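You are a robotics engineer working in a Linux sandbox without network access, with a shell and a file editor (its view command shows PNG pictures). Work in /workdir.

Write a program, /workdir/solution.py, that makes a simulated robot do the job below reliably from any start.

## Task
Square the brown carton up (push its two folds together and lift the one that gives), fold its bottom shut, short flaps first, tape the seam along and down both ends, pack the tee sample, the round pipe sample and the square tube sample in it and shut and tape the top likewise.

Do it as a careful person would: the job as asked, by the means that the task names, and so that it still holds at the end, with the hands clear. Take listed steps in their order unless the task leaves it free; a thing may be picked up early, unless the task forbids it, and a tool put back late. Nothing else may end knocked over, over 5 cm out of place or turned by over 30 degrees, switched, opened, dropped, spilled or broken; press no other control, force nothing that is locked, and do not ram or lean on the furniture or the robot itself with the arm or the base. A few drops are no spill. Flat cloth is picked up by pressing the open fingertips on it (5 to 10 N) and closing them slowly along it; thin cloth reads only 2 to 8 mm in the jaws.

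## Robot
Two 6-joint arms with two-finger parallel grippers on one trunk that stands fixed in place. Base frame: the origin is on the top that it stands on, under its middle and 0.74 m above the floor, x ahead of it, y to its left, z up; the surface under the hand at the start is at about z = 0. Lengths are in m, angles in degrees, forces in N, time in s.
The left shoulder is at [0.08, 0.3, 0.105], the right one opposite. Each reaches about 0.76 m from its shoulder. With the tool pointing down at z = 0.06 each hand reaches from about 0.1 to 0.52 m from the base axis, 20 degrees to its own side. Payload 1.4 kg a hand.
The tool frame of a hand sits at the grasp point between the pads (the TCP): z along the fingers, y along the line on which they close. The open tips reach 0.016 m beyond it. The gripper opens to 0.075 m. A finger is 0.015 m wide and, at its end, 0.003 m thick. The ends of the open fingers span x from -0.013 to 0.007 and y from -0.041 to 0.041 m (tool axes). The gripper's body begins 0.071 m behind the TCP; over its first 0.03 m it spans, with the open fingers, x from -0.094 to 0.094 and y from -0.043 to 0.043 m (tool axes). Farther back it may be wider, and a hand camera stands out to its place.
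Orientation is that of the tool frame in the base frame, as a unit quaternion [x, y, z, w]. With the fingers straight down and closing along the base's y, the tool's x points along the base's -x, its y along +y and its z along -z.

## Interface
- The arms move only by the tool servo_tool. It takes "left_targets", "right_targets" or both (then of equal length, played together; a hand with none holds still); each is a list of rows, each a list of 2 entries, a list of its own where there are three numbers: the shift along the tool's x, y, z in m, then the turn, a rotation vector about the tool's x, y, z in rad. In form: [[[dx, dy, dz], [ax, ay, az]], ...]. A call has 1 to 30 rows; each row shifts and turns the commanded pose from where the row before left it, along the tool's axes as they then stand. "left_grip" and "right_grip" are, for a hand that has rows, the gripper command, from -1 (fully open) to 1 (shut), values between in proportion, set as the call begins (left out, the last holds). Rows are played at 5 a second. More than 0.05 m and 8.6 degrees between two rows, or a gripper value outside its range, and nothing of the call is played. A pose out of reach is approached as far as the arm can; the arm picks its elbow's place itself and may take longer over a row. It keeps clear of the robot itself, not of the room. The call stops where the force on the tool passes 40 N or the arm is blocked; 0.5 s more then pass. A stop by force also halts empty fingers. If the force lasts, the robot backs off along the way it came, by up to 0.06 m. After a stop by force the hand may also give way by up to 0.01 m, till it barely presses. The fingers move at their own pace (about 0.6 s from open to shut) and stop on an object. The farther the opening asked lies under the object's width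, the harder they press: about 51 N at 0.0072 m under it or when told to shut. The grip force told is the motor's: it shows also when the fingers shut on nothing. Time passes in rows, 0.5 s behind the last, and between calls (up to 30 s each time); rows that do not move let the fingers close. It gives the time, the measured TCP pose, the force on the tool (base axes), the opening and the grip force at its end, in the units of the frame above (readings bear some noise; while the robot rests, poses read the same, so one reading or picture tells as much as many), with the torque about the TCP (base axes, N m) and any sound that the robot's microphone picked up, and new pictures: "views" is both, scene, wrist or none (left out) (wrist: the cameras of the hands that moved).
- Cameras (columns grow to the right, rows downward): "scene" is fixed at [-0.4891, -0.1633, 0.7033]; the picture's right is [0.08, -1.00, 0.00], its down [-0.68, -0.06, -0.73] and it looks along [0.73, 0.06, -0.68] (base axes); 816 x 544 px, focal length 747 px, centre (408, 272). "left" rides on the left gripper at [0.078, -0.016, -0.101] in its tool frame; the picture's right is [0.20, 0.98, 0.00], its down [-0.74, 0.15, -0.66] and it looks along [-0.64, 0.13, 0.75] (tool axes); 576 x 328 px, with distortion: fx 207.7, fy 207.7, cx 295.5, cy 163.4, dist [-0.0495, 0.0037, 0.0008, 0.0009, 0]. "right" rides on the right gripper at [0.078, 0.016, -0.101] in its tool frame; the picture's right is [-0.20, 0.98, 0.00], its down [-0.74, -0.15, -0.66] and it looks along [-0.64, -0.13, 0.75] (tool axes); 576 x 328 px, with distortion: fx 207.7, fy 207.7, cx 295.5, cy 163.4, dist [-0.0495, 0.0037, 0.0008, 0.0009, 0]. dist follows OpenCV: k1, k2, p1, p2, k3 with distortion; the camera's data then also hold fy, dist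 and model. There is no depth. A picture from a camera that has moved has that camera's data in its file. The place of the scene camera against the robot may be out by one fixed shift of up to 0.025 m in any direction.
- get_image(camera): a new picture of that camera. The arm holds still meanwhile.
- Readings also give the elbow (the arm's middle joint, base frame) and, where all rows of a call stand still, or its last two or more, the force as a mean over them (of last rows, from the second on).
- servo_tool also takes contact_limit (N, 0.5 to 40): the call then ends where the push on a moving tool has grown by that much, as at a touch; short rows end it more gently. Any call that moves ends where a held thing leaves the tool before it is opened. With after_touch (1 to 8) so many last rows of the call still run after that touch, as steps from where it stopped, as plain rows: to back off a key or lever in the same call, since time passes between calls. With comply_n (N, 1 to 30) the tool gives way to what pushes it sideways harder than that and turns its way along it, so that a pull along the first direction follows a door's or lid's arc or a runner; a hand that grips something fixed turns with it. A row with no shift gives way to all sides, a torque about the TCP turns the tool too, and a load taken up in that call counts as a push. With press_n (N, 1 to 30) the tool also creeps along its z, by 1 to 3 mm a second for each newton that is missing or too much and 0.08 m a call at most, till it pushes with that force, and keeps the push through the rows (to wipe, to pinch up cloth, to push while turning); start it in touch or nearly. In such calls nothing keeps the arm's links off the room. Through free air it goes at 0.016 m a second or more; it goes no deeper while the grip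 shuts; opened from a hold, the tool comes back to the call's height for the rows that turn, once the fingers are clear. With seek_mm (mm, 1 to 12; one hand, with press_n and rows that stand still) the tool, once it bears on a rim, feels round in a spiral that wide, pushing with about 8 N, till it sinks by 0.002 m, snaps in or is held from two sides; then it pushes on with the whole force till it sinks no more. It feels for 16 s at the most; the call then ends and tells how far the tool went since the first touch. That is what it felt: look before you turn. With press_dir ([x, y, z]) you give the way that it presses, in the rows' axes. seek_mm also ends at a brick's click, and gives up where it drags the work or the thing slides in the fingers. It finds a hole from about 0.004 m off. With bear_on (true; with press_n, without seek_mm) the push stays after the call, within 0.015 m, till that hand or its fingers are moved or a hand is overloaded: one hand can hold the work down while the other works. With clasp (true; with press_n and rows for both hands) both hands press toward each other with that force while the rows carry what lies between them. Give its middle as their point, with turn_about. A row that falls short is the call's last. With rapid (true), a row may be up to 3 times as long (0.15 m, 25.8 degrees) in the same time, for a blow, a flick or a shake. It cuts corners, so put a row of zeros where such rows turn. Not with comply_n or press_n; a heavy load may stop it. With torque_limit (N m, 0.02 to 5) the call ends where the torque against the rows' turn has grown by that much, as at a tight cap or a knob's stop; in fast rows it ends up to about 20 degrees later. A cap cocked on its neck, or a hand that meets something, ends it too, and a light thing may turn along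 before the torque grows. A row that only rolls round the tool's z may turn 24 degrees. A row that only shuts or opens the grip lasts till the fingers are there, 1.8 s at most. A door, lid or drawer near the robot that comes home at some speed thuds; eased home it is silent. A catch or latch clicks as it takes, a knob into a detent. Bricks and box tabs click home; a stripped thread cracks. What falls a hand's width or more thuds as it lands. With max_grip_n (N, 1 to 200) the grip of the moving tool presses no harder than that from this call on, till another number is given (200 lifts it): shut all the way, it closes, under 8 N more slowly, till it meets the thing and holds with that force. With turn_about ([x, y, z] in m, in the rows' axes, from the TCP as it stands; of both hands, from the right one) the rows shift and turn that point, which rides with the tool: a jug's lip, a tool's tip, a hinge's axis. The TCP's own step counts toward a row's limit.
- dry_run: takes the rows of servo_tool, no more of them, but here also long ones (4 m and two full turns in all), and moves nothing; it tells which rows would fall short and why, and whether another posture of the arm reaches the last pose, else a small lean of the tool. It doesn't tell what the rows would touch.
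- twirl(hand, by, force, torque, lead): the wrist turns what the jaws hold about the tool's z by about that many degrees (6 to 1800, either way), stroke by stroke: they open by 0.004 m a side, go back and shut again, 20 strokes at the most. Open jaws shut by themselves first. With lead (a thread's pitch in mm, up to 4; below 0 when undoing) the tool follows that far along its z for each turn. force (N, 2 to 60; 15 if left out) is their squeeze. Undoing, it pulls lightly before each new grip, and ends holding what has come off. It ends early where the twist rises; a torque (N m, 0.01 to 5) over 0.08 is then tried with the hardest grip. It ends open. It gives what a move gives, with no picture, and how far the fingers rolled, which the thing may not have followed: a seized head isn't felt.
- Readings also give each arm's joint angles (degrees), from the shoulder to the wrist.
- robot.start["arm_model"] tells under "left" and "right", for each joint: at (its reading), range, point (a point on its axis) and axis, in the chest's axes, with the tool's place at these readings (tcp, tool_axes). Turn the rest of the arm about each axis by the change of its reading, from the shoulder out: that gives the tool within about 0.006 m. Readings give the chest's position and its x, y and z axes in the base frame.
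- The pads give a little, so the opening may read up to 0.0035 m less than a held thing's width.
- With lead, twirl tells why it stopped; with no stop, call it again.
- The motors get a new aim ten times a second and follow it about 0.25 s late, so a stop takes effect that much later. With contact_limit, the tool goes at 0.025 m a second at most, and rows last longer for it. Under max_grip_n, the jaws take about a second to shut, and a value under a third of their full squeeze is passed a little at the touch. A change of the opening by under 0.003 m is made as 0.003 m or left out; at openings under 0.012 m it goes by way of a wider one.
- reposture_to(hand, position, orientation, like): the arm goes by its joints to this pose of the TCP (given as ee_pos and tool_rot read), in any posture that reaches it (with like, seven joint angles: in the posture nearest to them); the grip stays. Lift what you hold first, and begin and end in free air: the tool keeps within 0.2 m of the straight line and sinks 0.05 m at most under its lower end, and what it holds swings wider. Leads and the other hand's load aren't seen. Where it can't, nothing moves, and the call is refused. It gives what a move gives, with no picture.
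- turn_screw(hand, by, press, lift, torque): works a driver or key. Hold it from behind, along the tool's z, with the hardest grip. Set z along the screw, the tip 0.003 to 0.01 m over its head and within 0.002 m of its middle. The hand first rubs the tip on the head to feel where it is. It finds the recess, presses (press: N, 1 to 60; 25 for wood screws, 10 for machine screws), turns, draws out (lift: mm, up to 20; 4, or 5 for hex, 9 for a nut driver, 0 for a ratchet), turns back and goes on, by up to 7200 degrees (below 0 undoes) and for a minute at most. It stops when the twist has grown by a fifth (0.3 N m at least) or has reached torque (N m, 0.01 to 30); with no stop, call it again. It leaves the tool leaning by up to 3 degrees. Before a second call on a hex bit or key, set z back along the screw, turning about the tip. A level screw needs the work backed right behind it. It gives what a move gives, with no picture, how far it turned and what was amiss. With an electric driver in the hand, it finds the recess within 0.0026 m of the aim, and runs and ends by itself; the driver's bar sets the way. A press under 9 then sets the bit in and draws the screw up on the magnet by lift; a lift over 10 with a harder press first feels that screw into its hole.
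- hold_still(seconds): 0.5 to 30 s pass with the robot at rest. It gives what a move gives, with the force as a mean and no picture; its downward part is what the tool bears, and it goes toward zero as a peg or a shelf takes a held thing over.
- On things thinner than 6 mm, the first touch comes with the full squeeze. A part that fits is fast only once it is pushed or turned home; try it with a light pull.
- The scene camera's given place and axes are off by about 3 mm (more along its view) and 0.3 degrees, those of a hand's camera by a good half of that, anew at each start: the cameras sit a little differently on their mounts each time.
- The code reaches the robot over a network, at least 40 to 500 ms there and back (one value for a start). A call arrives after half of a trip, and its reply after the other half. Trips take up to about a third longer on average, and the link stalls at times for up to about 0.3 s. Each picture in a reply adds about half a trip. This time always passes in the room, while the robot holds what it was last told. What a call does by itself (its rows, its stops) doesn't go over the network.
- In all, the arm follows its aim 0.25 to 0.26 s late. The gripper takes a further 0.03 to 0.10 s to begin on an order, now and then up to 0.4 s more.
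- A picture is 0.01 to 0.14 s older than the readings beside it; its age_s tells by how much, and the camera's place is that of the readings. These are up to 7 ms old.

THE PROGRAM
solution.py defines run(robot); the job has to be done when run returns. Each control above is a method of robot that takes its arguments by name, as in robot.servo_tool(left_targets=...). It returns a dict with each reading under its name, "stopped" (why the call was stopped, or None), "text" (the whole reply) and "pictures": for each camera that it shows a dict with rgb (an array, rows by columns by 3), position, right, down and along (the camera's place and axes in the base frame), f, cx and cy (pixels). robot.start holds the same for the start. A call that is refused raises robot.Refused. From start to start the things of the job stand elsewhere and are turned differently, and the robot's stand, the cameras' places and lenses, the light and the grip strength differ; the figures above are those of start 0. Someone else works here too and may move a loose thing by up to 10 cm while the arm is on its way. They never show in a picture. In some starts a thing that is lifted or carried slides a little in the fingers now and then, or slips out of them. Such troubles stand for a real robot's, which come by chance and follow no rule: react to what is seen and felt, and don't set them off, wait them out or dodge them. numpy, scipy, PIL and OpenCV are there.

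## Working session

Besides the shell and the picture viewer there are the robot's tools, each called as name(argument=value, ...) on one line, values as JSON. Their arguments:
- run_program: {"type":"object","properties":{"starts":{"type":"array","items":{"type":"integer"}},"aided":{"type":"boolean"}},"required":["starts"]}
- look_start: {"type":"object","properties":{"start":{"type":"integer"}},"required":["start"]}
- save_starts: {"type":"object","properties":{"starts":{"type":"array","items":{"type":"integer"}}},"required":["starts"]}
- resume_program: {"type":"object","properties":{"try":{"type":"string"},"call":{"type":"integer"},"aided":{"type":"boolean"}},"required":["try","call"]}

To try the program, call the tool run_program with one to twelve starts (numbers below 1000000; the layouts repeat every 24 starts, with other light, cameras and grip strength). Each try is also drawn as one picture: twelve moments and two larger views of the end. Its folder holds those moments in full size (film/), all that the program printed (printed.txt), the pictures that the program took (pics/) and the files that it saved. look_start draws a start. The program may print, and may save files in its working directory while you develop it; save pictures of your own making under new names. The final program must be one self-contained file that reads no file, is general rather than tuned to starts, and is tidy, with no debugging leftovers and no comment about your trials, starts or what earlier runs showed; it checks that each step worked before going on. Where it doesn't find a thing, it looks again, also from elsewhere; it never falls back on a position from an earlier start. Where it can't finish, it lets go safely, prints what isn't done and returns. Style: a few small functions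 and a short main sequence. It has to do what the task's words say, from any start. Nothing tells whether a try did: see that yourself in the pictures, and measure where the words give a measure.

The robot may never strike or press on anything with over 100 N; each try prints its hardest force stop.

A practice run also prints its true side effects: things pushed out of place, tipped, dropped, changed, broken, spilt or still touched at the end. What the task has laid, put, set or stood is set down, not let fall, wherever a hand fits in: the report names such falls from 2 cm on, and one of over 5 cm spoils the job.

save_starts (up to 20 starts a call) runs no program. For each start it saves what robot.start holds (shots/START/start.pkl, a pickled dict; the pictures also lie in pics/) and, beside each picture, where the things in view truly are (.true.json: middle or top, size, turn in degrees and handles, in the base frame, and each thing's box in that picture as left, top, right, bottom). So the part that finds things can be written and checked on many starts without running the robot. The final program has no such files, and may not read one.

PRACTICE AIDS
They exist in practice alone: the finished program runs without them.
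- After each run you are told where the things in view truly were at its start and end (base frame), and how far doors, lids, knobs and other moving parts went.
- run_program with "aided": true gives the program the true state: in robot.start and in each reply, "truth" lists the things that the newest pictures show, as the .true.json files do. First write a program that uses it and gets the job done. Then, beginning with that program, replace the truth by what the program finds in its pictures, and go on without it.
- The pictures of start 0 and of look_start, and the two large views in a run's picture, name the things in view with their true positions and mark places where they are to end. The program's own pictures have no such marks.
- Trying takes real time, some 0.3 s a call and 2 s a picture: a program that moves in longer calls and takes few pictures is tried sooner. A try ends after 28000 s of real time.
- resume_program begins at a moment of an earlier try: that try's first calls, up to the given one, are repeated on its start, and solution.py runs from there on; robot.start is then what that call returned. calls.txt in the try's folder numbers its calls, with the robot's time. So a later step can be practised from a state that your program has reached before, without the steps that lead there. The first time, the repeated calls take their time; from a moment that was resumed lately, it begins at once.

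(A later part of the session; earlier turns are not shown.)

```bash
cd /workdir && cat src/b_see.py src/c_bot.py
```

```text
# ---------------------------------------------------------------- seeing

BENCH, CARD, ORANGE, RED, GREEN, PLAIN = range(6)

# How far the readings may be off: for each arm its joints, its foot and its camera, then the scene camera's pose.
DOUBT = V(*[.6, .7, 1.1, 3, 2.2, 3, .002, .002, .005, .002, .002, .003] * 2, .013, .013, .013, .3, .3, .3)
SLOT = {L: 0, R: 12, 'scene': 24}


def white_balance(picture):
    """Gains that give the bench its usual blue, and how much of the bench the picture shows."""
    r, g, b = np.log(cv2.GaussianBlur(np.float32(picture['rgb']), (0, 0), 1.5) + 6).reshape(-1, 3).T
    bench = (r - b < min(np.percentile(r - b, 6) + .15, -.1)) & (r - b > -.75)
    if bench.mean() < .02:
        return 0, np.ones(3)
    return bench.mean(), np.exp(V(-.2 - np.median((r - g)[bench]), 0, .17 - np.median((b - g)[bench])))


class View:
    """A picture, sorted into colours, with what of the robot stands in it."""

    def __init__(self, name, picture, tint, hand=None, joints=None):
        self.name, self.lens, self.hand, self.joints = name, picture, hand, joints
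        axes = np.stack([picture[k] for k in ('right', 'down', 'along')], 1)
        self.read = self.pose = T(picture['position'], Rotation.from_matrix(axes).as_matrix())
        self.rgb = np.float32(picture['rgb'] * tint)
        r, g, b = np.log(cv2.GaussianBlur(self.rgb, (0, 0), .8) + 6).transpose(2, 0, 1)
        tests = (np.minimum(g - r, g - b) > .25, r - b < -.19, r - g > np.maximum(.35, 2.2 * (g - b)), r - b > .74,
                 r - b > .27)
        self.colour = np.select(tests, [GREEN, BENCH, RED, ORANGE, CARD], PLAIN).astype(np.uint8)
        self.robot, self.screens = np.full(r.shape, 9, np.float32), []

    def camera(self, fix):
        """Where the camera truly is, if the readings are off by fix."""
        own = fix[SLOT[self.name]:]
        if self.name == 'scene':
            return shift(self.read, own[:3]) @ T(axes=rot(rad(own[3:6])))
        hand = shift(fk(self.name, self.joints + own[:6]), BUILT[self.name] + own[6:9] - BASE[self.name])
        return hand @ inv(self.hand) @ self.read @ T(own[9:12])

    def mask(self, balls, gap):
        """Notes how far off the robot is in each pixel; a hand's own fingers count as 0."""
        eye, A = self.pose[:3, 3], rad(np.arange(0, 360, 30))
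        for *centre, radius in sorted(balls.tolist(), key=lambda ball: -norm(ball[:3] - eye)):
            if xf(inv(self.pose), centre)[2] > radius:
                ring = xf(T(centre, frame(centre - eye, self.pose[:3, 0])), V(np.cos(A), np.sin(A), 0) * radius)
                cv2.fillConvexPoly(self.robot, np.int32(self.pixels(ring)), norm(centre - eye) - radius / 2)
        for part in hand_hulls(gap) if self.name in BASE else ():
            corners = cv2.convexHull(np.int32(self.pixels(xf(self.hand, part), self.read)))
            cv2.polylines(cv2.fillConvexPoly(self.robot, corners, 0), [corners], True, 0, 9)

    def pixels(self, P, pose=None):
        P, lens = xf(inv(self.pose if pose is None else pose), P), self.lens
        x, y = np.moveaxis(np.clip(P[..., :2] / np.maximum(P[..., 2:], 1e-4), -2.2, 2.2), -1, 0)
        k1, k2, p1, p2, k3 = lens.get('dist', np.zeros(5))
        s = x * x + y * y
        k = 1 + s * (k1 + s * (k2 + s * k3))
        x, y = x * k + 2 * p1 * x * y + p2 * (s + 2 * x * x), y * k + p1 * (s + 2 * y * y) + 2 * p2 * x * y
        return np.stack([lens['f'] * x + lens['cx'] - .5, lens.get('fy', lens['f']) * y + lens['cy'] - .5], -1)

    def at(self, image, uv, beyond=0):
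        u, v = np.moveaxis(np.int32(np.round(uv)), -1, 0)
        within = (u >= 0) & (u < image.shape[1]) & (v >= 0) & (v < image.shape[0])
        return np.where(within, image[v * within, u * within], beyond)

    def hidden(self, P):
        """Which points lie outside the picture, behind the robot or behind one of the solids that screen them."""
        eye = self.pose[:3, 3]
        behind = [entry(*screen, eye, P - eye) < 1 for screen in self.screens]
        return np.any(behind + [self.at(self.robot, self.pixels(P)) < norm(P - eye, axis=-1)], 0)


def entry(normals, offsets, eye, rays):
    """After what part of their length the rays enter a solid."""
    room, slope = offsets - normals @ eye, rays @ normals.T + 1e-12
    enter = np.where(slope < 0, room / slope, 0).max(-1)
    return np.where(enter < np.where(slope > 0, room / slope, np.inf).min(-1), enter, np.inf)


def hand_hulls(gap):
    g = gap / 2
    finger = np.array([(.007, g, .016), (-.003, g + .003, .016), (.007, g + .008, -.008), (.007, g, -.07),
                       (.007, g + .028, -.05), (-.06, g + .028, -.055), (-.06, g, -.055), (-.06, g + .028, -.08)])
    return finger, finger * (1, -1, 1), grid((-.09, -.005), (-.044, .044), (-.068, -.11))


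class Shape:
    """A prism of one colour, with points along its edges."""

    def __init__(self, outline, z0, z1, colour, step):
        A, self.colour = np.array(outline, float), colour
        B = np.roll(A, -1, 0)
        out = (B - A)[:, ::-1] * (1, -1) / norm(B - A, axis=1)[:, None]
        self.normals = np.vstack([np.c_[out, np.zeros(len(A))], Z, -Z])
        self.offsets = np.r_[(out * A).sum(1), z1, -z0]
        edges = [(V(*a, z), V(*b, z)) for a, b in zip(A, B) for z in (z0, z1)] + [(V(*a, z0), V(*a, z1)) for a in A]
        marks = [(a + (b - a) * (i + .5) / n, unit(b - a))
                 for a, b in edges for n in [round(norm(b - a) / step + .1)] for i in range(n)]
        self.points, self.ways = np.swapaxes(marks, 0, 1)


def block(lo, hi, colour, step=.012):
    return Shape([lo[:2], (hi[0], lo[1]), hi[:2], (lo[0], hi[1])], lo[2], hi[2], colour, step)


def drum(x, y, radius, z0, z1, colour, sides=24):
    A = rad(np.arange(sides) * 360 / sides)
    return Shape(np.c_[x + radius * np.cos(A), y + radius * np.sin(A)], z0, z1, colour, 7 * radius / sides)


def marks(shapes, poses):
    return np.concatenate([xf(M, s.points) for s, M in zip(shapes, np.moveaxis(poses, -3, 0))], -2)


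def cast(shapes, poses, eye, P):
    """Colour of the first shape on the way from the eye through each point (-1: none), and how far off it is."""
    depth = np.array([entry(*solid(M, s.normals, s.offsets), eye, P - eye) for s, M in zip(shapes, poses)])
    first = depth.min(0)
    return np.where(first < np.inf, V(*[s.colour for s in shapes])[depth.argmin(0)], -1), first


def outline(view, shapes, poses):
    """The marks that lie on a visible border of colours: numbers, inner colours and outward ways in the picture."""
    P, eye = marks(shapes, poses), view.pose[:3, 3]
    ways = np.concatenate([s.ways @ M[:3, :3].T for s, M in zip(shapes, poses)])
    mine = np.concatenate([[s.colour] * len(s.points) for s in shapes])
    side = np.cross(P - eye, ways)
    side *= (norm(P - eye, axis=1) / view.lens['f'] / (norm(side, axis=1) + 1e-9))[:, None]
    colour, depth = cast(shapes, poses, eye, P + V(-3, -.2, .2, 3)[:, None, None] * side)
    same, here = colour == mine, abs(depth - 1) < .008 / norm(P - eye, axis=1)
    sign = (same[0] & same[1] & here[1] & ~same[2] & ~same[3]) * 1 - (same[3] & same[2] & here[2] & ~same[1] & ~same[0])
    keep = np.flatnonzero(sign)
    keep = keep[~view.hidden(P[keep])]
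    uv = view.pixels(P[keep])
    along = view.pixels(P[keep] + ways[keep] * 1e-3) - uv
    out = along[:, ::-1] * (1, -1) / (norm(along, axis=1)[:, None] + 1e-9)
    out *= np.sign(((view.pixels(P[keep] + side[keep] * sign[keep, None]) - uv) * out).sum(1))[:, None]
    return keep, mine[keep], uv, out


def borders(view, uv, out, mine, reach):
    """How far along the outward ways the colours end, and where they clearly do."""
    t = np.arange(-reach - 5, reach + 6)
    spots = uv[:, None] + t[:, None] * out[:, None]
    inside = (view.at(view.colour, spots, 99) == mine[:, None]) * 1.
    inside[view.at(view.robot, spots) == 0] = .5
    step = sum(np.roll(inside, k, 1) - np.roll(inside, -k, 1) for k in (1, 2, 3, 4))[:, 5:-5]
    i = (step - abs(t[5:-5]) / reach).argmax(1)
    spots = np.float32(uv[:, None] + (t[5 + i, None] + np.arange(-3, 4))[..., None] * out[:, None])
    rgb = cv2.remap(view.rgb, spots, None, cv2.INTER_LINEAR)
    rgb = rgb - .7 * rgb.mean(-1, keepdims=True)
    drop = (rgb[:, 0] - rgb[:, -1])[:, None]
    share = np.clip(((rgb - rgb[:, -1:]) * drop).sum(-1) / ((drop * drop).sum(-1) + 1), 0, 1)
    return t[5 + i] + share.sum(1) - 3.2, step.max(1) >= 3


def refine(views, shapes, place, x, spread, play):
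    """Fits the numbers x, known to within their spread (a covariance), to the outlines in the views.

    place(x) gives the poses of the shapes and of the cameras; play is how far off the outlines may be at first.
    Gives x, its spread and the share of outline met."""
    prior, start, x = inv(spread), x, x.copy()
    for stage in np.geomspace(play, .0015, int(3 * np.log(play / .0015))):
        poses, cameras = place(x)
        found = []
        for view, view.pose in zip(views, cameras):
            keep, mine, uv, out = outline(view, shapes, poses)
            if len(keep):
                reach = int(4 + stage * view.lens['f'] / norm(poses[0][:3, 3] - view.pose[:3, 3]))
                off, clear = borders(view, uv, out, mine, reach)
                found.append((view, keep, out, (uv * out).sum(1) + off, clear, reach))
        if not found:
            return start, spread, 0

        def misses(x):
            poses, cameras = place(x)
            P = marks(shapes, poses)
            return np.concatenate([(view.pixels(P[keep], cameras[views.index(view)]) * out).sum(1) - seen
                                   for view, keep, out, seen, _, _ in found])

        clear = np.concatenate([f[4] for f in found])
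        width = np.concatenate([np.full(len(f[1]), f[5] / 2 - .8) for f in found])
        miss, steps = misses(x), np.sqrt(np.diag(spread)) * 1e-3
        J = np.array([(misses(x + d) - miss) / d.max() for d in np.diag(steps)]).T
        change = np.zeros(len(x))
        for _ in range(6):
            weight = clear / (1 + ((miss + J @ change) / width) ** 2) ** 2 / 4
            known = J.T @ (J * weight[:, None]) + prior
            change = -np.linalg.solve(known, J.T @ (weight * miss) + prior @ (x - start))
        x += change
    return x, inv(known), (clear & (abs(miss + J @ change) < 2)).sum() / (len(miss) + 10)


def suit(views, probes, poses):
    """How well the colours in the views suit a thing at each of the poses. A probe is points and a score per colour."""
    total = np.zeros(len(poses))
    for view in views:
        for points, scores in probes:
            P = xf(poses, points)
            uv = view.pixels(P)
            free = view.at(view.robot, uv) > norm(P - view.pose[:3, 3], axis=-1)
            total += (V(*scores)[view.at(view.colour, uv)] * free).mean(1)
    return total


# ---------------------------------------------------------------- moving

NOTHING = np.zeros((0, 4))


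def jaws(gap):
    return 1 - gap / .0375


class Bot:
    """Moves the two soft arms, allowing for their friction, their misreadings and the forces that they are to exert."""

    def __init__(self, robot):
        self.robot, self.now = robot, robot.start
        BASE.update(BUILT)
        self.fix, self.tints, ties = 0 * DOUBT, {}, np.diag(DOUBT)
        for h in BASE:                                   # the misreadings cancel where the hands begin
            i = SLOT[h]
            ties[i + 6:i + 9, i:i + 6] = -jacobian(h, self.read_joints(h))[:3] * rad(DOUBT[i:i + 6])
        self.doubt = ties @ ties.T
        self.sent = {h: self.reading(h) for h in BASE}   # as commanded
        self.goal = {h: self.pose(h) for h in BASE}      # as meant
        self.side = {h: np.zeros(6) for h in BASE}       # which way each joint went last
        self.bias = {h: np.zeros((2, 6)) for h in BASE}  # corrections to each joint's aim, and to its slack
        self.push = {h: [] for h in BASE}                # (force, its point in the tool frame)
        self.borne = {h: [] for h in BASE}               # likewise, for the weight of what the hand holds
        self.load = dict.fromkeys(BASE, NOTHING)         # balls that fill what the hand holds
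        self.solids = {}

    def call(self, control, **args):
        try:
            reply = getattr(self.robot, control)(**args)
        except self.robot.Refused as why:
            raise Trouble(f'refused: {why}')
        if control not in ('get_image', 'dry_run'):
            self.now = reply
        return reply

    def reading(self, h):
        return T(self.now[h + '_ee_pos'], Rotation.from_quat(self.now[h + '_tool_rot']).as_matrix())

    def offsets(self, h):
        return self.fix[SLOT[h]:][:6]

    def read_joints(self, h):
        return ik(h, shift(self.reading(h), BASE[h] - BUILT[h]))[0]

    def joints(self, h):
        return self.read_joints(h) + self.offsets(h)

    def pose(self, h):
        return fk(h, self.joints(h))

    def gap(self, h):
        return self.now[h + '_finger_gap']

    def view(self, name, picture):
        self.tints[name] = max(self.tints.get(name, (-1, 1)), white_balance(picture), key=lambda tint: tint[0])
        arm = (self.reading(name), self.read_joints(name)) if name in BASE else ()
        view = View(name, picture, self.tints[name][1], *arm)
        view.pose = view.camera(self.fix)
        balls = [[(*p, r + .006) for p in np.linspace(a, b, 16)] for a, b, r in stand().values()]
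        balls.append([(-.2, 0, .64, .09)])
        for h in BASE:
            P, r, _, _ = self.balls(h, self.joints(h))
            balls.append(np.c_[P, r + .012][np.r_[9:len(r) - 11, -9:0] if h == name else slice(None)])
        view.mask(np.vstack(balls), self.gap(name) if name in BASE else 0)
        return view

    def look(self, *cameras):
        return [self.view(c, self.call('get_image', camera=c)['pictures'][c]) for c in cameras or SLOT]

    def align(self, views):
        for view in views:
            view.pose = view.camera(self.fix)

    def correct(self, fix, doubt):
        """Takes over a better guess at the misreadings."""
        for h in BASE:
            q = ik(h, self.goal[h])[0] + fix[SLOT[h]:][:6] - self.offsets(h)
            BASE[h] = BUILT[h] + fix[SLOT[h] + 6:][:3]
            self.goal[h] = fk(h, q)
        self.fix, self.doubt = fix, doubt + np.diag(DOUBT ** 2) * .001

    def leads(self, h, path):
        """Joint angles along the path, and how far beyond them to aim against friction and for the hand's push."""
        joints, margin = ik(h, [self.goal[h]] + path)
        if margin[1:].min() < -2:
            raise Blocked(f'the {h} hand cannot reach there')
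        sides = [self.side[h]]
        for step in np.diff(joints, axis=0):
            sides.append(np.clip(sides[-1] + step / .2, -1, 1))
        self.side[h], q, (bias, more) = sides[-1], joints[1:], self.bias[h]
        return q, (slack(q) + more) * sides[1:] + bias + sum(lead(h, q, *p) for p in self.push[h] + self.borne[h])

    def rows(self, aims):
        """The arguments that take the hands through these poses."""
        return {h + '_targets': [[D[:3, 3].tolist(), rotvec(D[:3, :3]).tolist()]
                                 for D in inv([self.sent[h], *poses[:-1]]) @ poses] for h, poses in aims.items()}

    def aims(self, paths):
        """What to command for the paths, leading them by less where the robot would not allow it."""
        plan = {h: self.leads(h, path) for h, path in paths.items()}
        roomy = min(self.own_room(h, q + ahead).min() for h, (q, ahead) in plan.items()) > .015
        for share in (1, .85, .7, .5, .3):
            aims = {h: shift(fk(h, np.clip(q + ahead * share - self.offsets(h), LO[h], HI[h])), BUILT[h] - BASE[h])
                    for h, (q, ahead) in plan.items()}
            some = {h: poses[::-1 - len(poses) // 30][::-1] for h, poses in aims.items()}
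            if roomy or 'short by' not in self.call('dry_run', **self.rows(some))['text']:
                return aims
        raise Blocked('the arms would meet the robot')

    def play(self, paths, grips=()):
        """Plays a list of poses for one hand or both."""
        n = max(map(len, paths.values()))
        aims = self.aims({h: list(p) + [p[-1]] * (n - len(p)) for h, p in paths.items()})
        poses = {h: [self.sent[h]] for h in paths}
        for i in range(n):
            k = max(len(line(poses[h][-1], aims[h][i], .048, 8.3)) for h in paths)
            for h, done in poses.items():
                done += [lerp(done[-1], aims[h][i], (j + 1) / k) for j in range(k)]
        self.goal.update({h: path[-1] for h, path in paths.items()})
        for i in range(1, len(poses[h]), 30):
            part = {h: poses[h][i:i + 30] for h in paths}
            reply = self.call('servo_tool', **self.rows(part), **{h + '_grip': g for h, g in dict(grips).items()})
            self.sent.update({h: part[h][-1] for h in paths})
            if reply['stopped'] or 'approached as far' in reply['text']:
                for h in paths:
                    self.resume(h)
                raise Trouble(f"a move was stopped: {reply['stopped']}")

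    def resume(self, h):
        """Starts afresh from where the hand is, after a call that ended early."""
        self.relax(h)
        self.sent[h], self.goal[h] = self.reading(h), self.pose(h)
        self.call('reposture_to', hand=h, position=self.now[h + '_ee_pos'], orientation=self.now[h + '_tool_rot'])

    def move(self, h, goal, step=.03, wait=0, grip=None):
        self.play({h: line(self.goal[h], goal, step) + [goal] * wait}, {} if grip is None else {h: grip})

    def moves(self, goals, step=.03):
        self.play({h: line(self.goal[h], goal, step) for h, goal in goals.items()})

    def nudge(self, h, d, step=.03):
        self.move(h, shift(self.goal[h], d), step)

    def hold(self, rows=3):
        """Both hands stay, with whatever push they have been given."""
        self.play({h: [self.goal[h]] * rows for h in BASE})

    def grip(self, h, value):
        self.move(h, self.goal[h], wait=3, grip=value)

    def press(self, h, force, at=END):
        self.push[h] = [(force, at)]
        self.move(h, self.goal[h], wait=2)

    def lag(self, h):
        return ik(h, self.goal[h])[0] - self.joints(h)

    def settle(self, *hands):
        """Takes out what is left between the goals and the readings."""
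        for _ in range(3):
            hands = [h for h in hands if (V(*dist(self.pose(h), self.goal[h])) > (.0012, 1)).any()]
            for h in hands:
                lag = self.lag(h) * (abs(self.lag(h)) > .12)
                self.bias[h] += .4 * lag * (np.ones(6), self.side[h])
                self.side[h] = np.where(lag, np.sign(lag), self.side[h])
            if hands:
                self.play({h: [self.goal[h]] for h in hands})

    def follow(self, paths, within=.005, tries=4):
        """Plays the paths against some load, and pushes on till these hands have got to their ends."""
        rest = {h: [self.goal[h]] for h in BASE if self.push[h]}
        for _ in range(tries):
            self.play({**rest, **paths})
            for h in paths:
                self.bias[h][0] = np.clip(self.bias[h][0] + .7 * self.lag(h), -BIAS, BIAS)
            if all(dist(self.pose(h), self.goal[h])[0] < within for h in paths):
                return True
            paths = {h: [self.goal[h]] for h in paths}
        return False

    def relax(self, *hands):
        for h in hands:
            self.push[h], self.bias[h] = [], np.zeros((2, 6))

    def touch(self, h, goal, early=.008, far=.02):
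        """Creeps to the goal and on until something holds the hand back; gives the pose there."""
        way = unit(goal[:3, 3] - self.goal[h][:3, 3])
        self.move(h, shift(goal, -way * early), .008)
        least = np.inf
        for _ in range(int((early + far) / .004) + 1):
            lag = (self.goal[h] - self.pose(h))[:3, 3] @ way
            least = min(least, lag)
            if lag - least > .005:
                break
            self.nudge(h, way * .004, .002)
        return self.pose(h)

    def balls(self, h, q, gap=None):
        return arm_balls(h, q, np.vstack([hand_balls(h, self.gap(h) if gap is None else gap), self.load[h]]))

    def obstacles(self, skip=()):
        return [part for name, parts in self.solids.items() if name not in skip for part in parts]

    def apart(self, h, q, others, gap=None):
        """How far the arm stays from the other one at any of these poses of its hand."""
        P, r, _, _ = self.balls(h, q, gap)
        Q, t, _, _ = self.balls(OTHER[h], ik(OTHER[h], others)[0], gap)
        return (norm(P[..., None, None, :] - Q, axis=-1) - r[:, None, None] - t).min((-1, -2, -3)) - .015

    def own_room(self, h, q, gap=None, alone=False):
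        """How far the arm stays from the robot itself at one or many sets of joint angles."""
        P, r, s, e = self.balls(h, q, gap)
        fixed = off_stand(P, r)
        own = np.minimum(fixed.pop(h), to_segment(P, s, e) - .039 - r)[..., :-11]
        gaps = [g.min(-1) for g in fixed.values()] + [own.min(-1) - .005]
        return np.min(gaps if alone else gaps + [self.apart(h, q, [self.goal[OTHER[h]]], gap)], 0)

    def room(self, h, q, skip=(), gap=None, more=(), tips=0):
        """How much room the arm has all round; tips is added to that of the fingertips and under what they hold."""
        P, r, _, _ = self.balls(h, q, gap)
        r[:2] -= tips
        things = outside(P, r, self.obstacles(skip) + list(more))
        r[9:-11] -= 2 * tips
        return np.min([self.own_room(h, q, gap, 'arm' in skip), things, (P[..., 2] - r).min(-1) + .008], 0)

    def fit(self, h, poses, skip=(), gap=0, more=(), force=None):
        """How well the arm fits at all of these tool poses, also while it exerts the force: above 0 where it does."""
        q, margin = ik(h, np.stack(np.broadcast_arrays(*poses), -3))
        gaps = [(margin - 3) / 400, self.room(h, q, skip, gap, more, .03)]
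        if force is not None:
            q = q + lead(h, q, force[..., None, :])
            gaps += [self.own_room(h, q, gap, True) + .01, (np.minimum(q - LO[h], HI[h] - q).min(-1) + 3) / 400]
        return np.min(gaps, 0).min(-1)

    def route(self, h, a, z, gap):
        """Joint angles to pass on a free way from a to z."""
        ends = [(self.room(h, q, gap=gap), fk(h, q)[:3, 3]) for q in (a, z)]

        def free(u, v, need):
            q = np.linspace(u, v, 30)
            M, _, _, _, c = chain(h, q)
            for room, p in ends:
                need = np.minimum(need, room - .003 + .2 * norm(M[..., :3, 3] - p, axis=-1))
            outward = ((c - BASE[h]) * rz(q[..., 0])[..., 0]).sum(-1)
            return ((self.room(h, q, gap=gap) > need) & (outward > .045) & (q[..., 2] > min(21, a[2], z[2]) - 1)).all(0)

        if free(a, z, .03):
            return [z]
        rng, weight = np.random.default_rng(0), V(1.5, 1.5, 1, .6, .5, .4)
        for need, spread in ((.035, .8), (.03, 1.3), (.022, 1), (.015, 1.5), (.008, 1), (.002, .6)):
            via = a + (z - a) * rng.choice([0, .3, .5, .7, 1], (1500, 1))
            via += (rng.normal(size=via.shape) * 22 + V(0, -12, -6, 0, 0, 0)) * spread * rng.uniform(.2, 1, (1500, 1))
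            via = np.clip(via, LO[h] + 8, HI[h] - 8)
            via = via[self.room(h, via, gap=gap) > need][:250]
            first, last = via[free(via * 0 + a, via, need)], via[free(via, via * 0 + z, need)]
            u, v = np.repeat(first, len(last), 0), np.tile(last, (len(first), 1))
            cost = sum(norm(d * weight, axis=-1) for d in (u - a, v - u, z - v))
            for batch in np.array_split(np.argsort(cost)[:600], 6) if len(cost) > 5 else ():
                good = batch[free(u[batch], v[batch], need)]
                if len(good):
                    return [u[good[0]], v[good[0]], z]
        raise Blocked(f'no free way for the {h} hand')

    def back_off(self, h):
        """Moves the hand a little in the way that gives it most room."""
        ways = grid(*[(-1, 0, 1)] * 3)
        poses = shift(self.goal[h], ways / norm(ways, axis=1).clip(1)[:, None] * V(.008, .016, .03)[:, None, None])
        q, margin = ik(h, poses)
        room = np.minimum(self.room(h, q), np.where(margin < min(3, margin[0, 13] - .5), -1, 1))
        self.move(h, poses[-1, (room.sum(0) + .002 * ways[:, 2]).argmax()], .012)

    def travel(self, h, goal, gap=None):
        """Goes to the goal by a way that keeps clear of everything known."""
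        z, margin = ik(h, goal)
        if margin < 0:
            raise Blocked(f'the {h} hand cannot reach there')
        for _ in range(2):
            if self.room(h, ik(h, self.goal[h])[0]) < 0 and dist(self.goal[h], goal)[0] > .03:
                self.back_off(h)
        way = [ik(h, self.goal[h])[0]]
        way += self.route(h, way[0], z, gap)
        self.bias[h] *= 0
        pace = 1 / (1 + sum(norm(force) for force, _ in self.borne[h]) / 4)
        path = [M for u, v in zip(way, way[1:]) for M in joint_line(h, u, v, pace)] + [goal]
        if gap is None or abs(gap - self.gap(h)) < .003:
            return self.play({h: path})
        self.play({h: path[:3]})
        self.play({h: path[2:]}, {h: jaws(gap)})

    def peer(self, h, target, way, distance=.3, roll=0):
        """Brings the hand's camera to look at the target, about along the way."""
        k = .016 if h == R else -.016

        def pose(head, pitch, roll, d, aside):
            A = pointing(head, pitch, roll)
            ray = (A @ rx(aside)) @ unit((-.39, -k * 8, .91))
            return T(target - ray * d[..., None] - A @ V(.078, k, -.101), A), ray

        def room(*x):
            M, ray = pose(*x)
            q = ik(h, M)[0]
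            compact = np.minimum(q[:, 2] - 35, 150 - q[:, 2]) / 400
            return np.minimum(self.fit(h, [M], gap=None), compact).clip(max=.04) + .07 * (ray @ unit(way) - 1)

        head = deg(np.arctan2(*(target - BASE[h])[1::-1]))
        x = choose(room, (head, 60, roll, distance, 0), (120, 70, 120, .08, 32), .04)
        self.travel(h, pose(*x)[0], None if len(self.load[h]) else 0)
```

```bash
cd /workdir && cat src/d_things.py src/e_survey.py
```

```text
# ---------------------------------------------------------------- the things

LONG, SHORT, FLAP, WALL = .11, .075, .075, .004     # half sides within the carton, a flap's length, the card
LYING, BOTTOM_UP, UPRIGHT = 0, .127, .053           # the height of the middle of the walls
SHUT = V(94, 90, 94, 90)
HINGE = V(.0465, .0505, .0465, .0505)               # from the middle of the walls to the hinge of each flap


class Grasp:
    """Jaws that open so far and shut to this width, in the frame S on a thing.

    The hand may vary its place along S, its head, its pitch and its roll by the span."""

    def __init__(self, S, pitch, span, width, opening, aside=0):
        self.S, self.usual, self.span = S, (0, 0, pitch, 0), span
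        self.width, self.opening, self.aside = width, opening, aside

    def pose(self, along, head, pitch, roll):
        return self.S @ T(V(along, 0, 0), pointing(head, pitch, roll)) @ T(Y * self.aside)


class Thing:
    """Something on the bench at x (place, turn and what else may vary), with shapes, their poses and colour probes.

    A probe is a set of points with a score each for bench, card, orange, red, green and plain."""
    spread, span, parts = V(.02, .02, 8), V(.13, .13, 30), T()[None]
    home = None                                     # where it was before the robot moved it
    contrast = 1                                    # how much of its outline stands out

    def __init__(self, *x):
        self.x = V(*x)

    @property
    def pose(self):
        return flat(*self.x[:3])

    def poses(self, x):
        return np.broadcast_to(flat(*x) @ self.parts, (len(self.shapes), 4, 4))

    def solids(self, x):
        return [solid(M, s.normals, s.offsets) for s, M in zip(self.shapes, self.poses(x))]


class Leaflet(Thing):
    name, contrast, parts = 'leaflet', .58, T([(0, -.0965, 0), (0, 0, 0)], rx(V(-26.8, 0)))
    shapes = [block((-.21, 0, 0), (.21, .001, .297), PLAIN, .02),
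              block((-.21, -.096, 0), (.21, .096, .001), PLAIN, .02)]
    probes = [(xf(parts[0], grid(np.linspace(-.2, .2, 9), [0], np.linspace(.008, .285, 7))), (-2, .5, .5, 0, -1, .5)),
              (xf(parts[0], grid([-.15, -.05, .05, .15], [0], [.05, .07, .17, .19])), (-1, .8, .8, 0, -1, -.4)),
              (xf(parts[0], grid(np.linspace(-.2, .2, 9), [0], [.008])), (-1, -.5, -1, -1, -1, .4)),
              (grid(np.linspace(-.24, .24, 11), [-.112], [0]), (.7, .3, 0, 0, 0, -.7)),
              (grid([-.235, .235], [-.1, -.08], [0]), (.5, .2, 0, 0, 0, -.5))]

    def solids(self, x):
        return [solid(flat(*x), [X, -X, Z, (0, -.893, .451), (0, .977, .214), -Y], [.21, .21, .266, .087, .094, .097])]


class Gun(Thing):
    name = 'tape gun'
    shapes = [drum(.038, .01, .053, .005, .053, ORANGE), drum(.038, .01, .037, .005, .055, RED),
              block((-.153, -.028, .015), (-.028, -.006, .043), RED, .008)]
    probes = [(grid(np.linspace(-.145, -.04, 8), [-.017], [.035]), (-.5, -.5, 0, 1, -.5, -.3)),
              (grid([.02, .056], [-.008, .028], [.055]), (-.3, -.3, 0, .6, -.3, -.2)),
              (rz(np.arange(0, 360, 45))[:, :, 0] * .045 + (.038, .01, .052), (-.4, 0, .6, 0, -.4, -.2))]

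    balls = np.array([(.141, -.05, .029, .028), (.093, -.021, .029, .03), (.038, .01, .029, .058)]
                     + [(x, -.017, .029, .022) for x in (-.04, -.075, -.11, -.14)])
    weight, span = 4.2, V(.13, .13, 60)

    def solids(self, x):
        return [box(flat(*x), (-.154, -.03, 0), (0, 0, .045)), box(flat(*x), (-.02, -.063, 0), (.154, .063, .058))]

    def grasps(self, upright):
        return [Grasp(T((-.062, -.018, .023), rz(175)), 80, (.008, 1, 15, 28), .022, .06)]


class Carton(Thing):
    """x goes on with the angle of its walls and those of its upper flaps. It lies as long as its height is 0."""
    name, height, lower = 'carton', LYING, np.zeros(4)
    spread = V(.02, .02, 8, 6, 2, 2, 2, 2)
    shapes = ([block((0, -w, -h), (WALL, w, h), CARD) for w, h in zip((SHORT, LONG) * 2, HINGE)]
              + [block((-WALL / 2, WALL - w, 0), (WALL / 2, w - WALL, FLAP), CARD) for w in (SHORT, LONG) * 4])

    def but(self, pose=None, angle=None, upper=None, **others):
        """A guess at the carton after a change."""
        guess = copy(self)
        guess.x = np.r_[self.x[:3] if pose is None else (*pose[:2, 3], yaw_of(pose)),
                        self.x[3] if angle is None else angle, self.x[4:] if upper is None else upper]
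        vars(guess).update(others)
        return guess

    def poses(self, x):
        """Poses of the walls (facing +x, +y, -x, -y), their upper flaps and their lower flaps."""
        side = rz(-x[3])[:, 0] * SHORT
        middle = T(Z * self.height) if self.height else T(ry(-x[3])[:, 0] * SHORT + Z * WALL, rx(-90))
        walls = flat(*x[:3]) @ middle @ T([X * LONG, -side, -X * LONG, side], rz(V(90 - x[3], 90, 270 - x[3], 270)))
        return np.concatenate([walls] + [walls @ T(axes=rx(a)) @ T(V(WALL / 2, 0, HINGE), ry(-bent))
                                         for a, bent in ((0, x[4:]), (180, self.lower))])

    @property
    def probes(self):
        P = marks(self.shapes, self.poses(np.r_[0, 0, 0, self.x[3:]]))
        middle, half = (P.max(0) + P.min(0)) / 2, (P.max(0) - P.min(0)) / 2
        rim = grid(*[np.linspace(-1, 1, 7)] * 2, [0])
        return [(middle + (P[::len(P) // 70] - middle) * .9, (-1.5, 1, 1, 0, -.5, -.5)),
                (rim[abs(rim).max(1) == 1] * (half + .012) + middle * (1, 1, 0), (.3, -.3, 0, 0, 0, 0))]


class Sample(Thing):
    """A grey piece of metal; half is half its size, and width is what the jaws hold of it."""
    spread, span, weight = V(.015, .015, 15), V(.13, .13, 90), 1

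    @property
    def probes(self):
        ring = grid(*[np.linspace(-1, 1, 5)] * 2, [0])
        P = marks(self.shapes, self.poses(np.zeros(3)))
        return [(P[::3] * .8 + Z * .003, (-1, -1, -1, -1, -1, 1)),
                (ring[abs(ring).max(1) == 1] * (self.half + .007), (.5, 0, 0, 0, 0, -.5))]

    @property
    def balls(self):
        return V(V(-1, 0, 1) * (self.half[0] - self.half[1]), 0, self.half[2], self.half[1] + .004)

    def solids(self, x):
        return [box(flat(*x), self.half * (-1, -1, 0), self.half * (1, 1, 2))]

    def grasps(self, upright):
        z, span = (self.half[2] * 2 - .003, (.001, 1, 7, 3)) if upright else (self.half[2] + .007, (.018, 28, 55, 12))
        return [Grasp(T(Z * z, rz(head)), 90, span, self.width, self.width + .04) for head in (0, 180)]


class Tee(Sample):
    name, half, width = 'tee sample', V(.04, .024, .018), .005
    shapes = [block((-.04, -.024, 0), (.04, .024, .005), PLAIN, .006),
              block((-.04, -.0025, 0), (.04, .0025, .036), PLAIN, .006)]


class Pipe(Sample):
    name, half = 'round pipe sample', V(.024, .024, .019)
    shapes = [drum(0, 0, .024, 0, .038, PLAIN)]

    def grasps(self, upright):
        """Upright, it is taken by its wall."""
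        z, *way = (.036, (.0001, 90, 7, 3), .006, .024, .022) if upright else (.026, (.0001, 90, 55, 12), .048, .075)
        return [Grasp(T(Z * z, rz(head - self.x[2])), 90, *way) for head in (0, 180)]


class Tube(Sample):
    name, half, width = 'square tube sample', V(.045, .015, .015), .03
    shapes = [block((-.045, -.015, 0), (.045, .015, .03), PLAIN, .006)]


class Held(Thing):
    """A thing in a hand that is at a known pose; x is by how much it has slipped and turned there."""
    spread = V(.004, .004, .004, 2.5, 6, 2.5)

    def __init__(self, hand, thing, hold):
        super().__init__(*np.zeros(6))
        self.hand, self.shapes, self.hold = hand, thing.shapes, hold

    def slipped(self, x):
        return T(x[:3], rot(rad(x[3:]))) @ self.hold

    def poses(self, x):
        return np.broadcast_to(self.hand @ self.slipped(x), (len(self.shapes), 4, 4))


def locate(b, thing, views, x, play):
    """Fits the thing's numbers and the robot's misreadings together; gives the share of outline met first."""
    n, strain = len(x), np.zeros(len(DOUBT))
    for h, pushes in b.push.items():
        strain[SLOT[h]:][:9] = sum(norm(force) for force, _ in pushes + b.borne[h]) / 15
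    doubt = b.doubt + np.diag(DOUBT * strain) ** 2
    for view in views:
        view.screens = [] if isinstance(thing, (Carton, Leaflet)) else b.solids.get('carton', [])
    x, spread, share = refine(views, thing.shapes, lambda x: (thing.poses(x[:n]), [v.camera(x[n:]) for v in views]),
                              np.r_[x, b.fix], block_diag(np.diag(thing.spread ** 2), doubt), play)
    return share, x[:n], x[n:], spread[n:, n:]


def seek(b, thing, views, span, play):
    """The best fit for the thing within the span around where it was last."""
    fit = locate(b, thing, views, thing.x, play)
    if fit[0] > .7 * thing.contrast and (dist(thing.pose, flat(*fit[1][:3]))[0] < .015 or fit[0] > .7):
        return fit
    b.align(views)
    span, step, probes = V(*span), np.minimum(V(*span) / 4, (.025, .025, 12)), thing.probes
    x = optimise(lambda *x: suit(views, probes, flat(*x)), thing.x[:3], span, step, int(np.prod(1 + 2 * span / step)))
    return max(fit, locate(b, thing, views, np.r_[x, thing.x[3:]], play), key=lambda fit: fit[0])


def note(b, thing):
    b.solids[thing.name] = thing.solids(thing.x)


def find(b, guesses, views, span=None, play=.02, least=.3):
    """Gives that guess at a thing which the views bear out best, and notes where it is. None if they show none."""
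    fits = [(seek(b, guess, views, span or guess.span, play), guess) for guess in guesses]
    (share, x, fix, doubt), thing = max(fits, key=lambda fit: fit[0][0])
    if share < least * thing.contrast:
        return None
    thing.x, thing.share = x, share
    note(b, thing)
    if share > .7 and not b.held and not any(b.push.values()):
        b.correct(fix, doubt)
    return thing


# ---------------------------------------------------------------- getting to know the bench

CELLS = grid(np.arange(-.2, 1, .005), np.arange(-1, .6, .005), [0]).reshape(-1, 240, 3)


class Job(Bot):
    """The robot together with what it knows of the things."""

    def __init__(self, robot):
        super().__init__(robot)
        self.leaflet, self.gun = Leaflet(.45, -.05, -60), Gun(.35, -.4, 0)
        self.carton, self.samples = Carton(.2, -.1, -70, 2, 0, 0, 0, 0), {}
        self.first, self.held = self.joints(L), None     # held: a thing and its pose in the right hand
        self.bare = np.zeros(CELLS.shape[:2], bool)      # the cells that were seen as bare bench


def glance(b, h, target, slant=.6, distance=.3, roll=0):
    """A picture of the target, from above and from the arm's own side."""
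    b.peer(h, target, unit((target - BASE[h]) * (1, 1, 0)) * slant - Z, distance, roll)
    return b.look(h)


def chart(b, views):
    """Notes where the bench is bare, and takes its far edge behind the leaflet for a wall."""
    b.align(views)
    b.bare = np.any([(v.at(v.colour, v.pixels(CELLS)) == BENCH) & ~v.hidden(CELLS) for v in views], 0)
    broad = cv2.morphologyEx(np.uint8(b.bare), cv2.MORPH_OPEN, np.ones((9, 9))) > 0
    if broad.sum() > 400:
        normals = rz(b.leaflet.x[2] + np.arange(-25, 26))[:, :, 1]
        far = np.percentile(CELLS[broad] @ normals.T, 99.8, axis=0)
        i = np.argmin(far - normals @ b.leaflet.pose[:3, 3])
        P, r, _, _ = b.balls(L, b.first)
        hull = ConvexHull(CELLS[broad, :2]).equations
        b.bench = solid(T(), np.c_[hull[:, :2], 0 * hull[:, 2]], -hull[:, 2])
        b.solids['wall'] = [solid(T(), [-normals[i]], [-max(far[i] - .03, (P @ normals[i] + r).max() + .002)])]


def covered(view, things):
    """The pixels in which these things stand."""
    image = np.zeros(view.colour.shape, np.uint8)
    for thing in things:
        for shape, M in zip(thing.shapes, thing.poses(thing.x)):
            corners = cv2.convexHull(np.int32(view.pixels(xf(M, shape.points))))
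            cv2.polylines(cv2.fillConvexPoly(image, corners, 1), [corners], True, 1, 7)
    return image > 0


def small_things(b, views):
    """Places where something as large as a sample stands on the open bench and belongs to nothing known."""
    P = CELLS + Z * .018
    seen = np.array([~v.hidden(P) & ~v.at(covered(v, (b.leaflet, b.gun, b.carton)), v.pixels(P), True) for v in views])
    full = seen & [v.at(v.colour, v.pixels(P)) != BENCH for v in views]
    known = outside(CELLS[..., None, :] + Z * .002, .008, b.obstacles(['clutter', 'others', 'wall'])) < 0
    known |= np.min(list(off_stand(CELLS, .05).values()), 0) < 0
    ring = np.float32(abs(norm(grid(*[np.arange(-14, 15)] * 2), axis=1) - 12.5) < 2).reshape(29, 29)
    rough = cv2.filter2D(np.float32(~b.bare & ~known), -1, ring / ring.sum())
    score = cv2.blur(np.float32(full.sum(0) / (seen.sum(0) + .5) * ~known), (7, 7)) - 2 * rough
    score[known | (norm(CELLS - BASE[R], axis=-1) > .9) | (cv2.blur(np.float32(b.bare), (9, 9)) > .95)] = 0
    places = []
    while score.max() > .3 and len(places) < 8:
        places.append(CELLS.reshape(-1, 3)[score.argmax()])
        score[norm(CELLS - places[-1], axis=-1) < .065] = 0
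    return places


def identify(b, p, views):
    """Each kind of sample fitted to the thing at p, in the three views that show it from nearest."""
    views = sorted(views, key=lambda view: norm(view.pose[:3, 3] - p) + view.hidden(p[None] + Z * .018)[0])[:3]
    kinds = [kind(*p[:2], 0) for kind in (Tee, Pipe, Tube)]
    for kind in kinds:
        kind.share, kind.x, _, _ = seek(b, kind, views, (.04, .04, 90), .006)
    return kinds


def match(fits):
    """The three samples that fit best, each at a place of its own."""
    choices = [trio for trio in product(*zip(*fits))
               if all(norm(s.x[:2] - t.x[:2]) > .035 for s, t in combinations(trio, 2))]
    return max(choices, key=lambda trio: sum(sample.share for sample in trio), default=[])


def find_samples(b, views):
    """Looks closely at each small thing on the bench, till the three samples are known."""
    def sure(least):
        return sum(sample.share > least for sample in match(fits)) == 3

    tried, fits = [], []
    for spot in ((.6, -.25), (.45, -.55), (.65, -.45), (.35, -.15), (.25, -.6)):
        with suppress(Blocked):
            views = views + glance(b, R, V(*spot, 0), .5)
        chart(b, views)
        for p in small_things(b, views):
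            if not sure(.62) and all(norm(p - q) > .03 for q in tried):
                tried.append(p)
                with suppress(Blocked):
                    views = views + glance(b, R, p + Z * .02, .5, .22)
                fits.append(identify(b, p, views))
        if sure(.55):
            break
    for sample in match(fits):
        if sample.share > .45:
            b.samples[sample.name] = sample
            note(b, sample)
    b.solids['others'] = [box(T(p), (-.03, -.03, 0), (.03, .03, .03)) for p in small_things(b, views)
                          if outside(p[None] + Z * .002, .05, b.obstacles(['clutter'])) > 0]


def survey(b):
    """Finds the things, and from their pictures learns how far the robot's readings are off."""
    views = [b.view(*item) for item in b.robot.start['pictures'].items()]
    find(b, [b.leaflet], views, (.3, .45, 90), .03)
    chart(b, views)
    b.solids.update(clutter=[solid(T(), [Z], [.06])], leaflet=Thing.solids(b.leaflet, b.leaflet.x))
    for h in BASE:
        b.travel(h, fk(h, np.r_[b.joints(h)[0], -22, 88, 75, 0, 0]))
    b.solids['clutter'] += [(N, d + .015) for N, d in b.leaflet.solids(b.leaflet.x)]
    views += glance(b, L, V(.2, 0, 0)) + glance(b, R, V(.3, -.25, 0), .2) + b.look('scene')
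    find(b, [b.carton], views, (.3, .35, 90), .1)
    find(b, [b.leaflet], views, (.1, .1, 20), .03)
    middle = xf(b.carton.pose, X * .075)
    for slant, roll in ((.8, -70), (.5, 70)):
        views += glance(b, L, middle, slant, .3, roll) + glance(b, R, middle + X * .08, slant - .3, .3, roll)
    views += glance(b, R, V(.4, -.5, 0))
    find(b, [b.carton], views[6:], (.3, .35, 90), .04)
    find(b, [b.gun], views, (.35, .4, 180))
    find(b, [b.leaflet], views[3:], (.1, .1, 20))
    find_samples(b, views)
    del b.solids['clutter']
    missing = {kind.name for kind in (Carton, Gun, Tee, Pipe, Tube)} - set(b.solids)
    if missing:
        raise Trouble('not found: ' + ', '.join(sorted(missing)))
```

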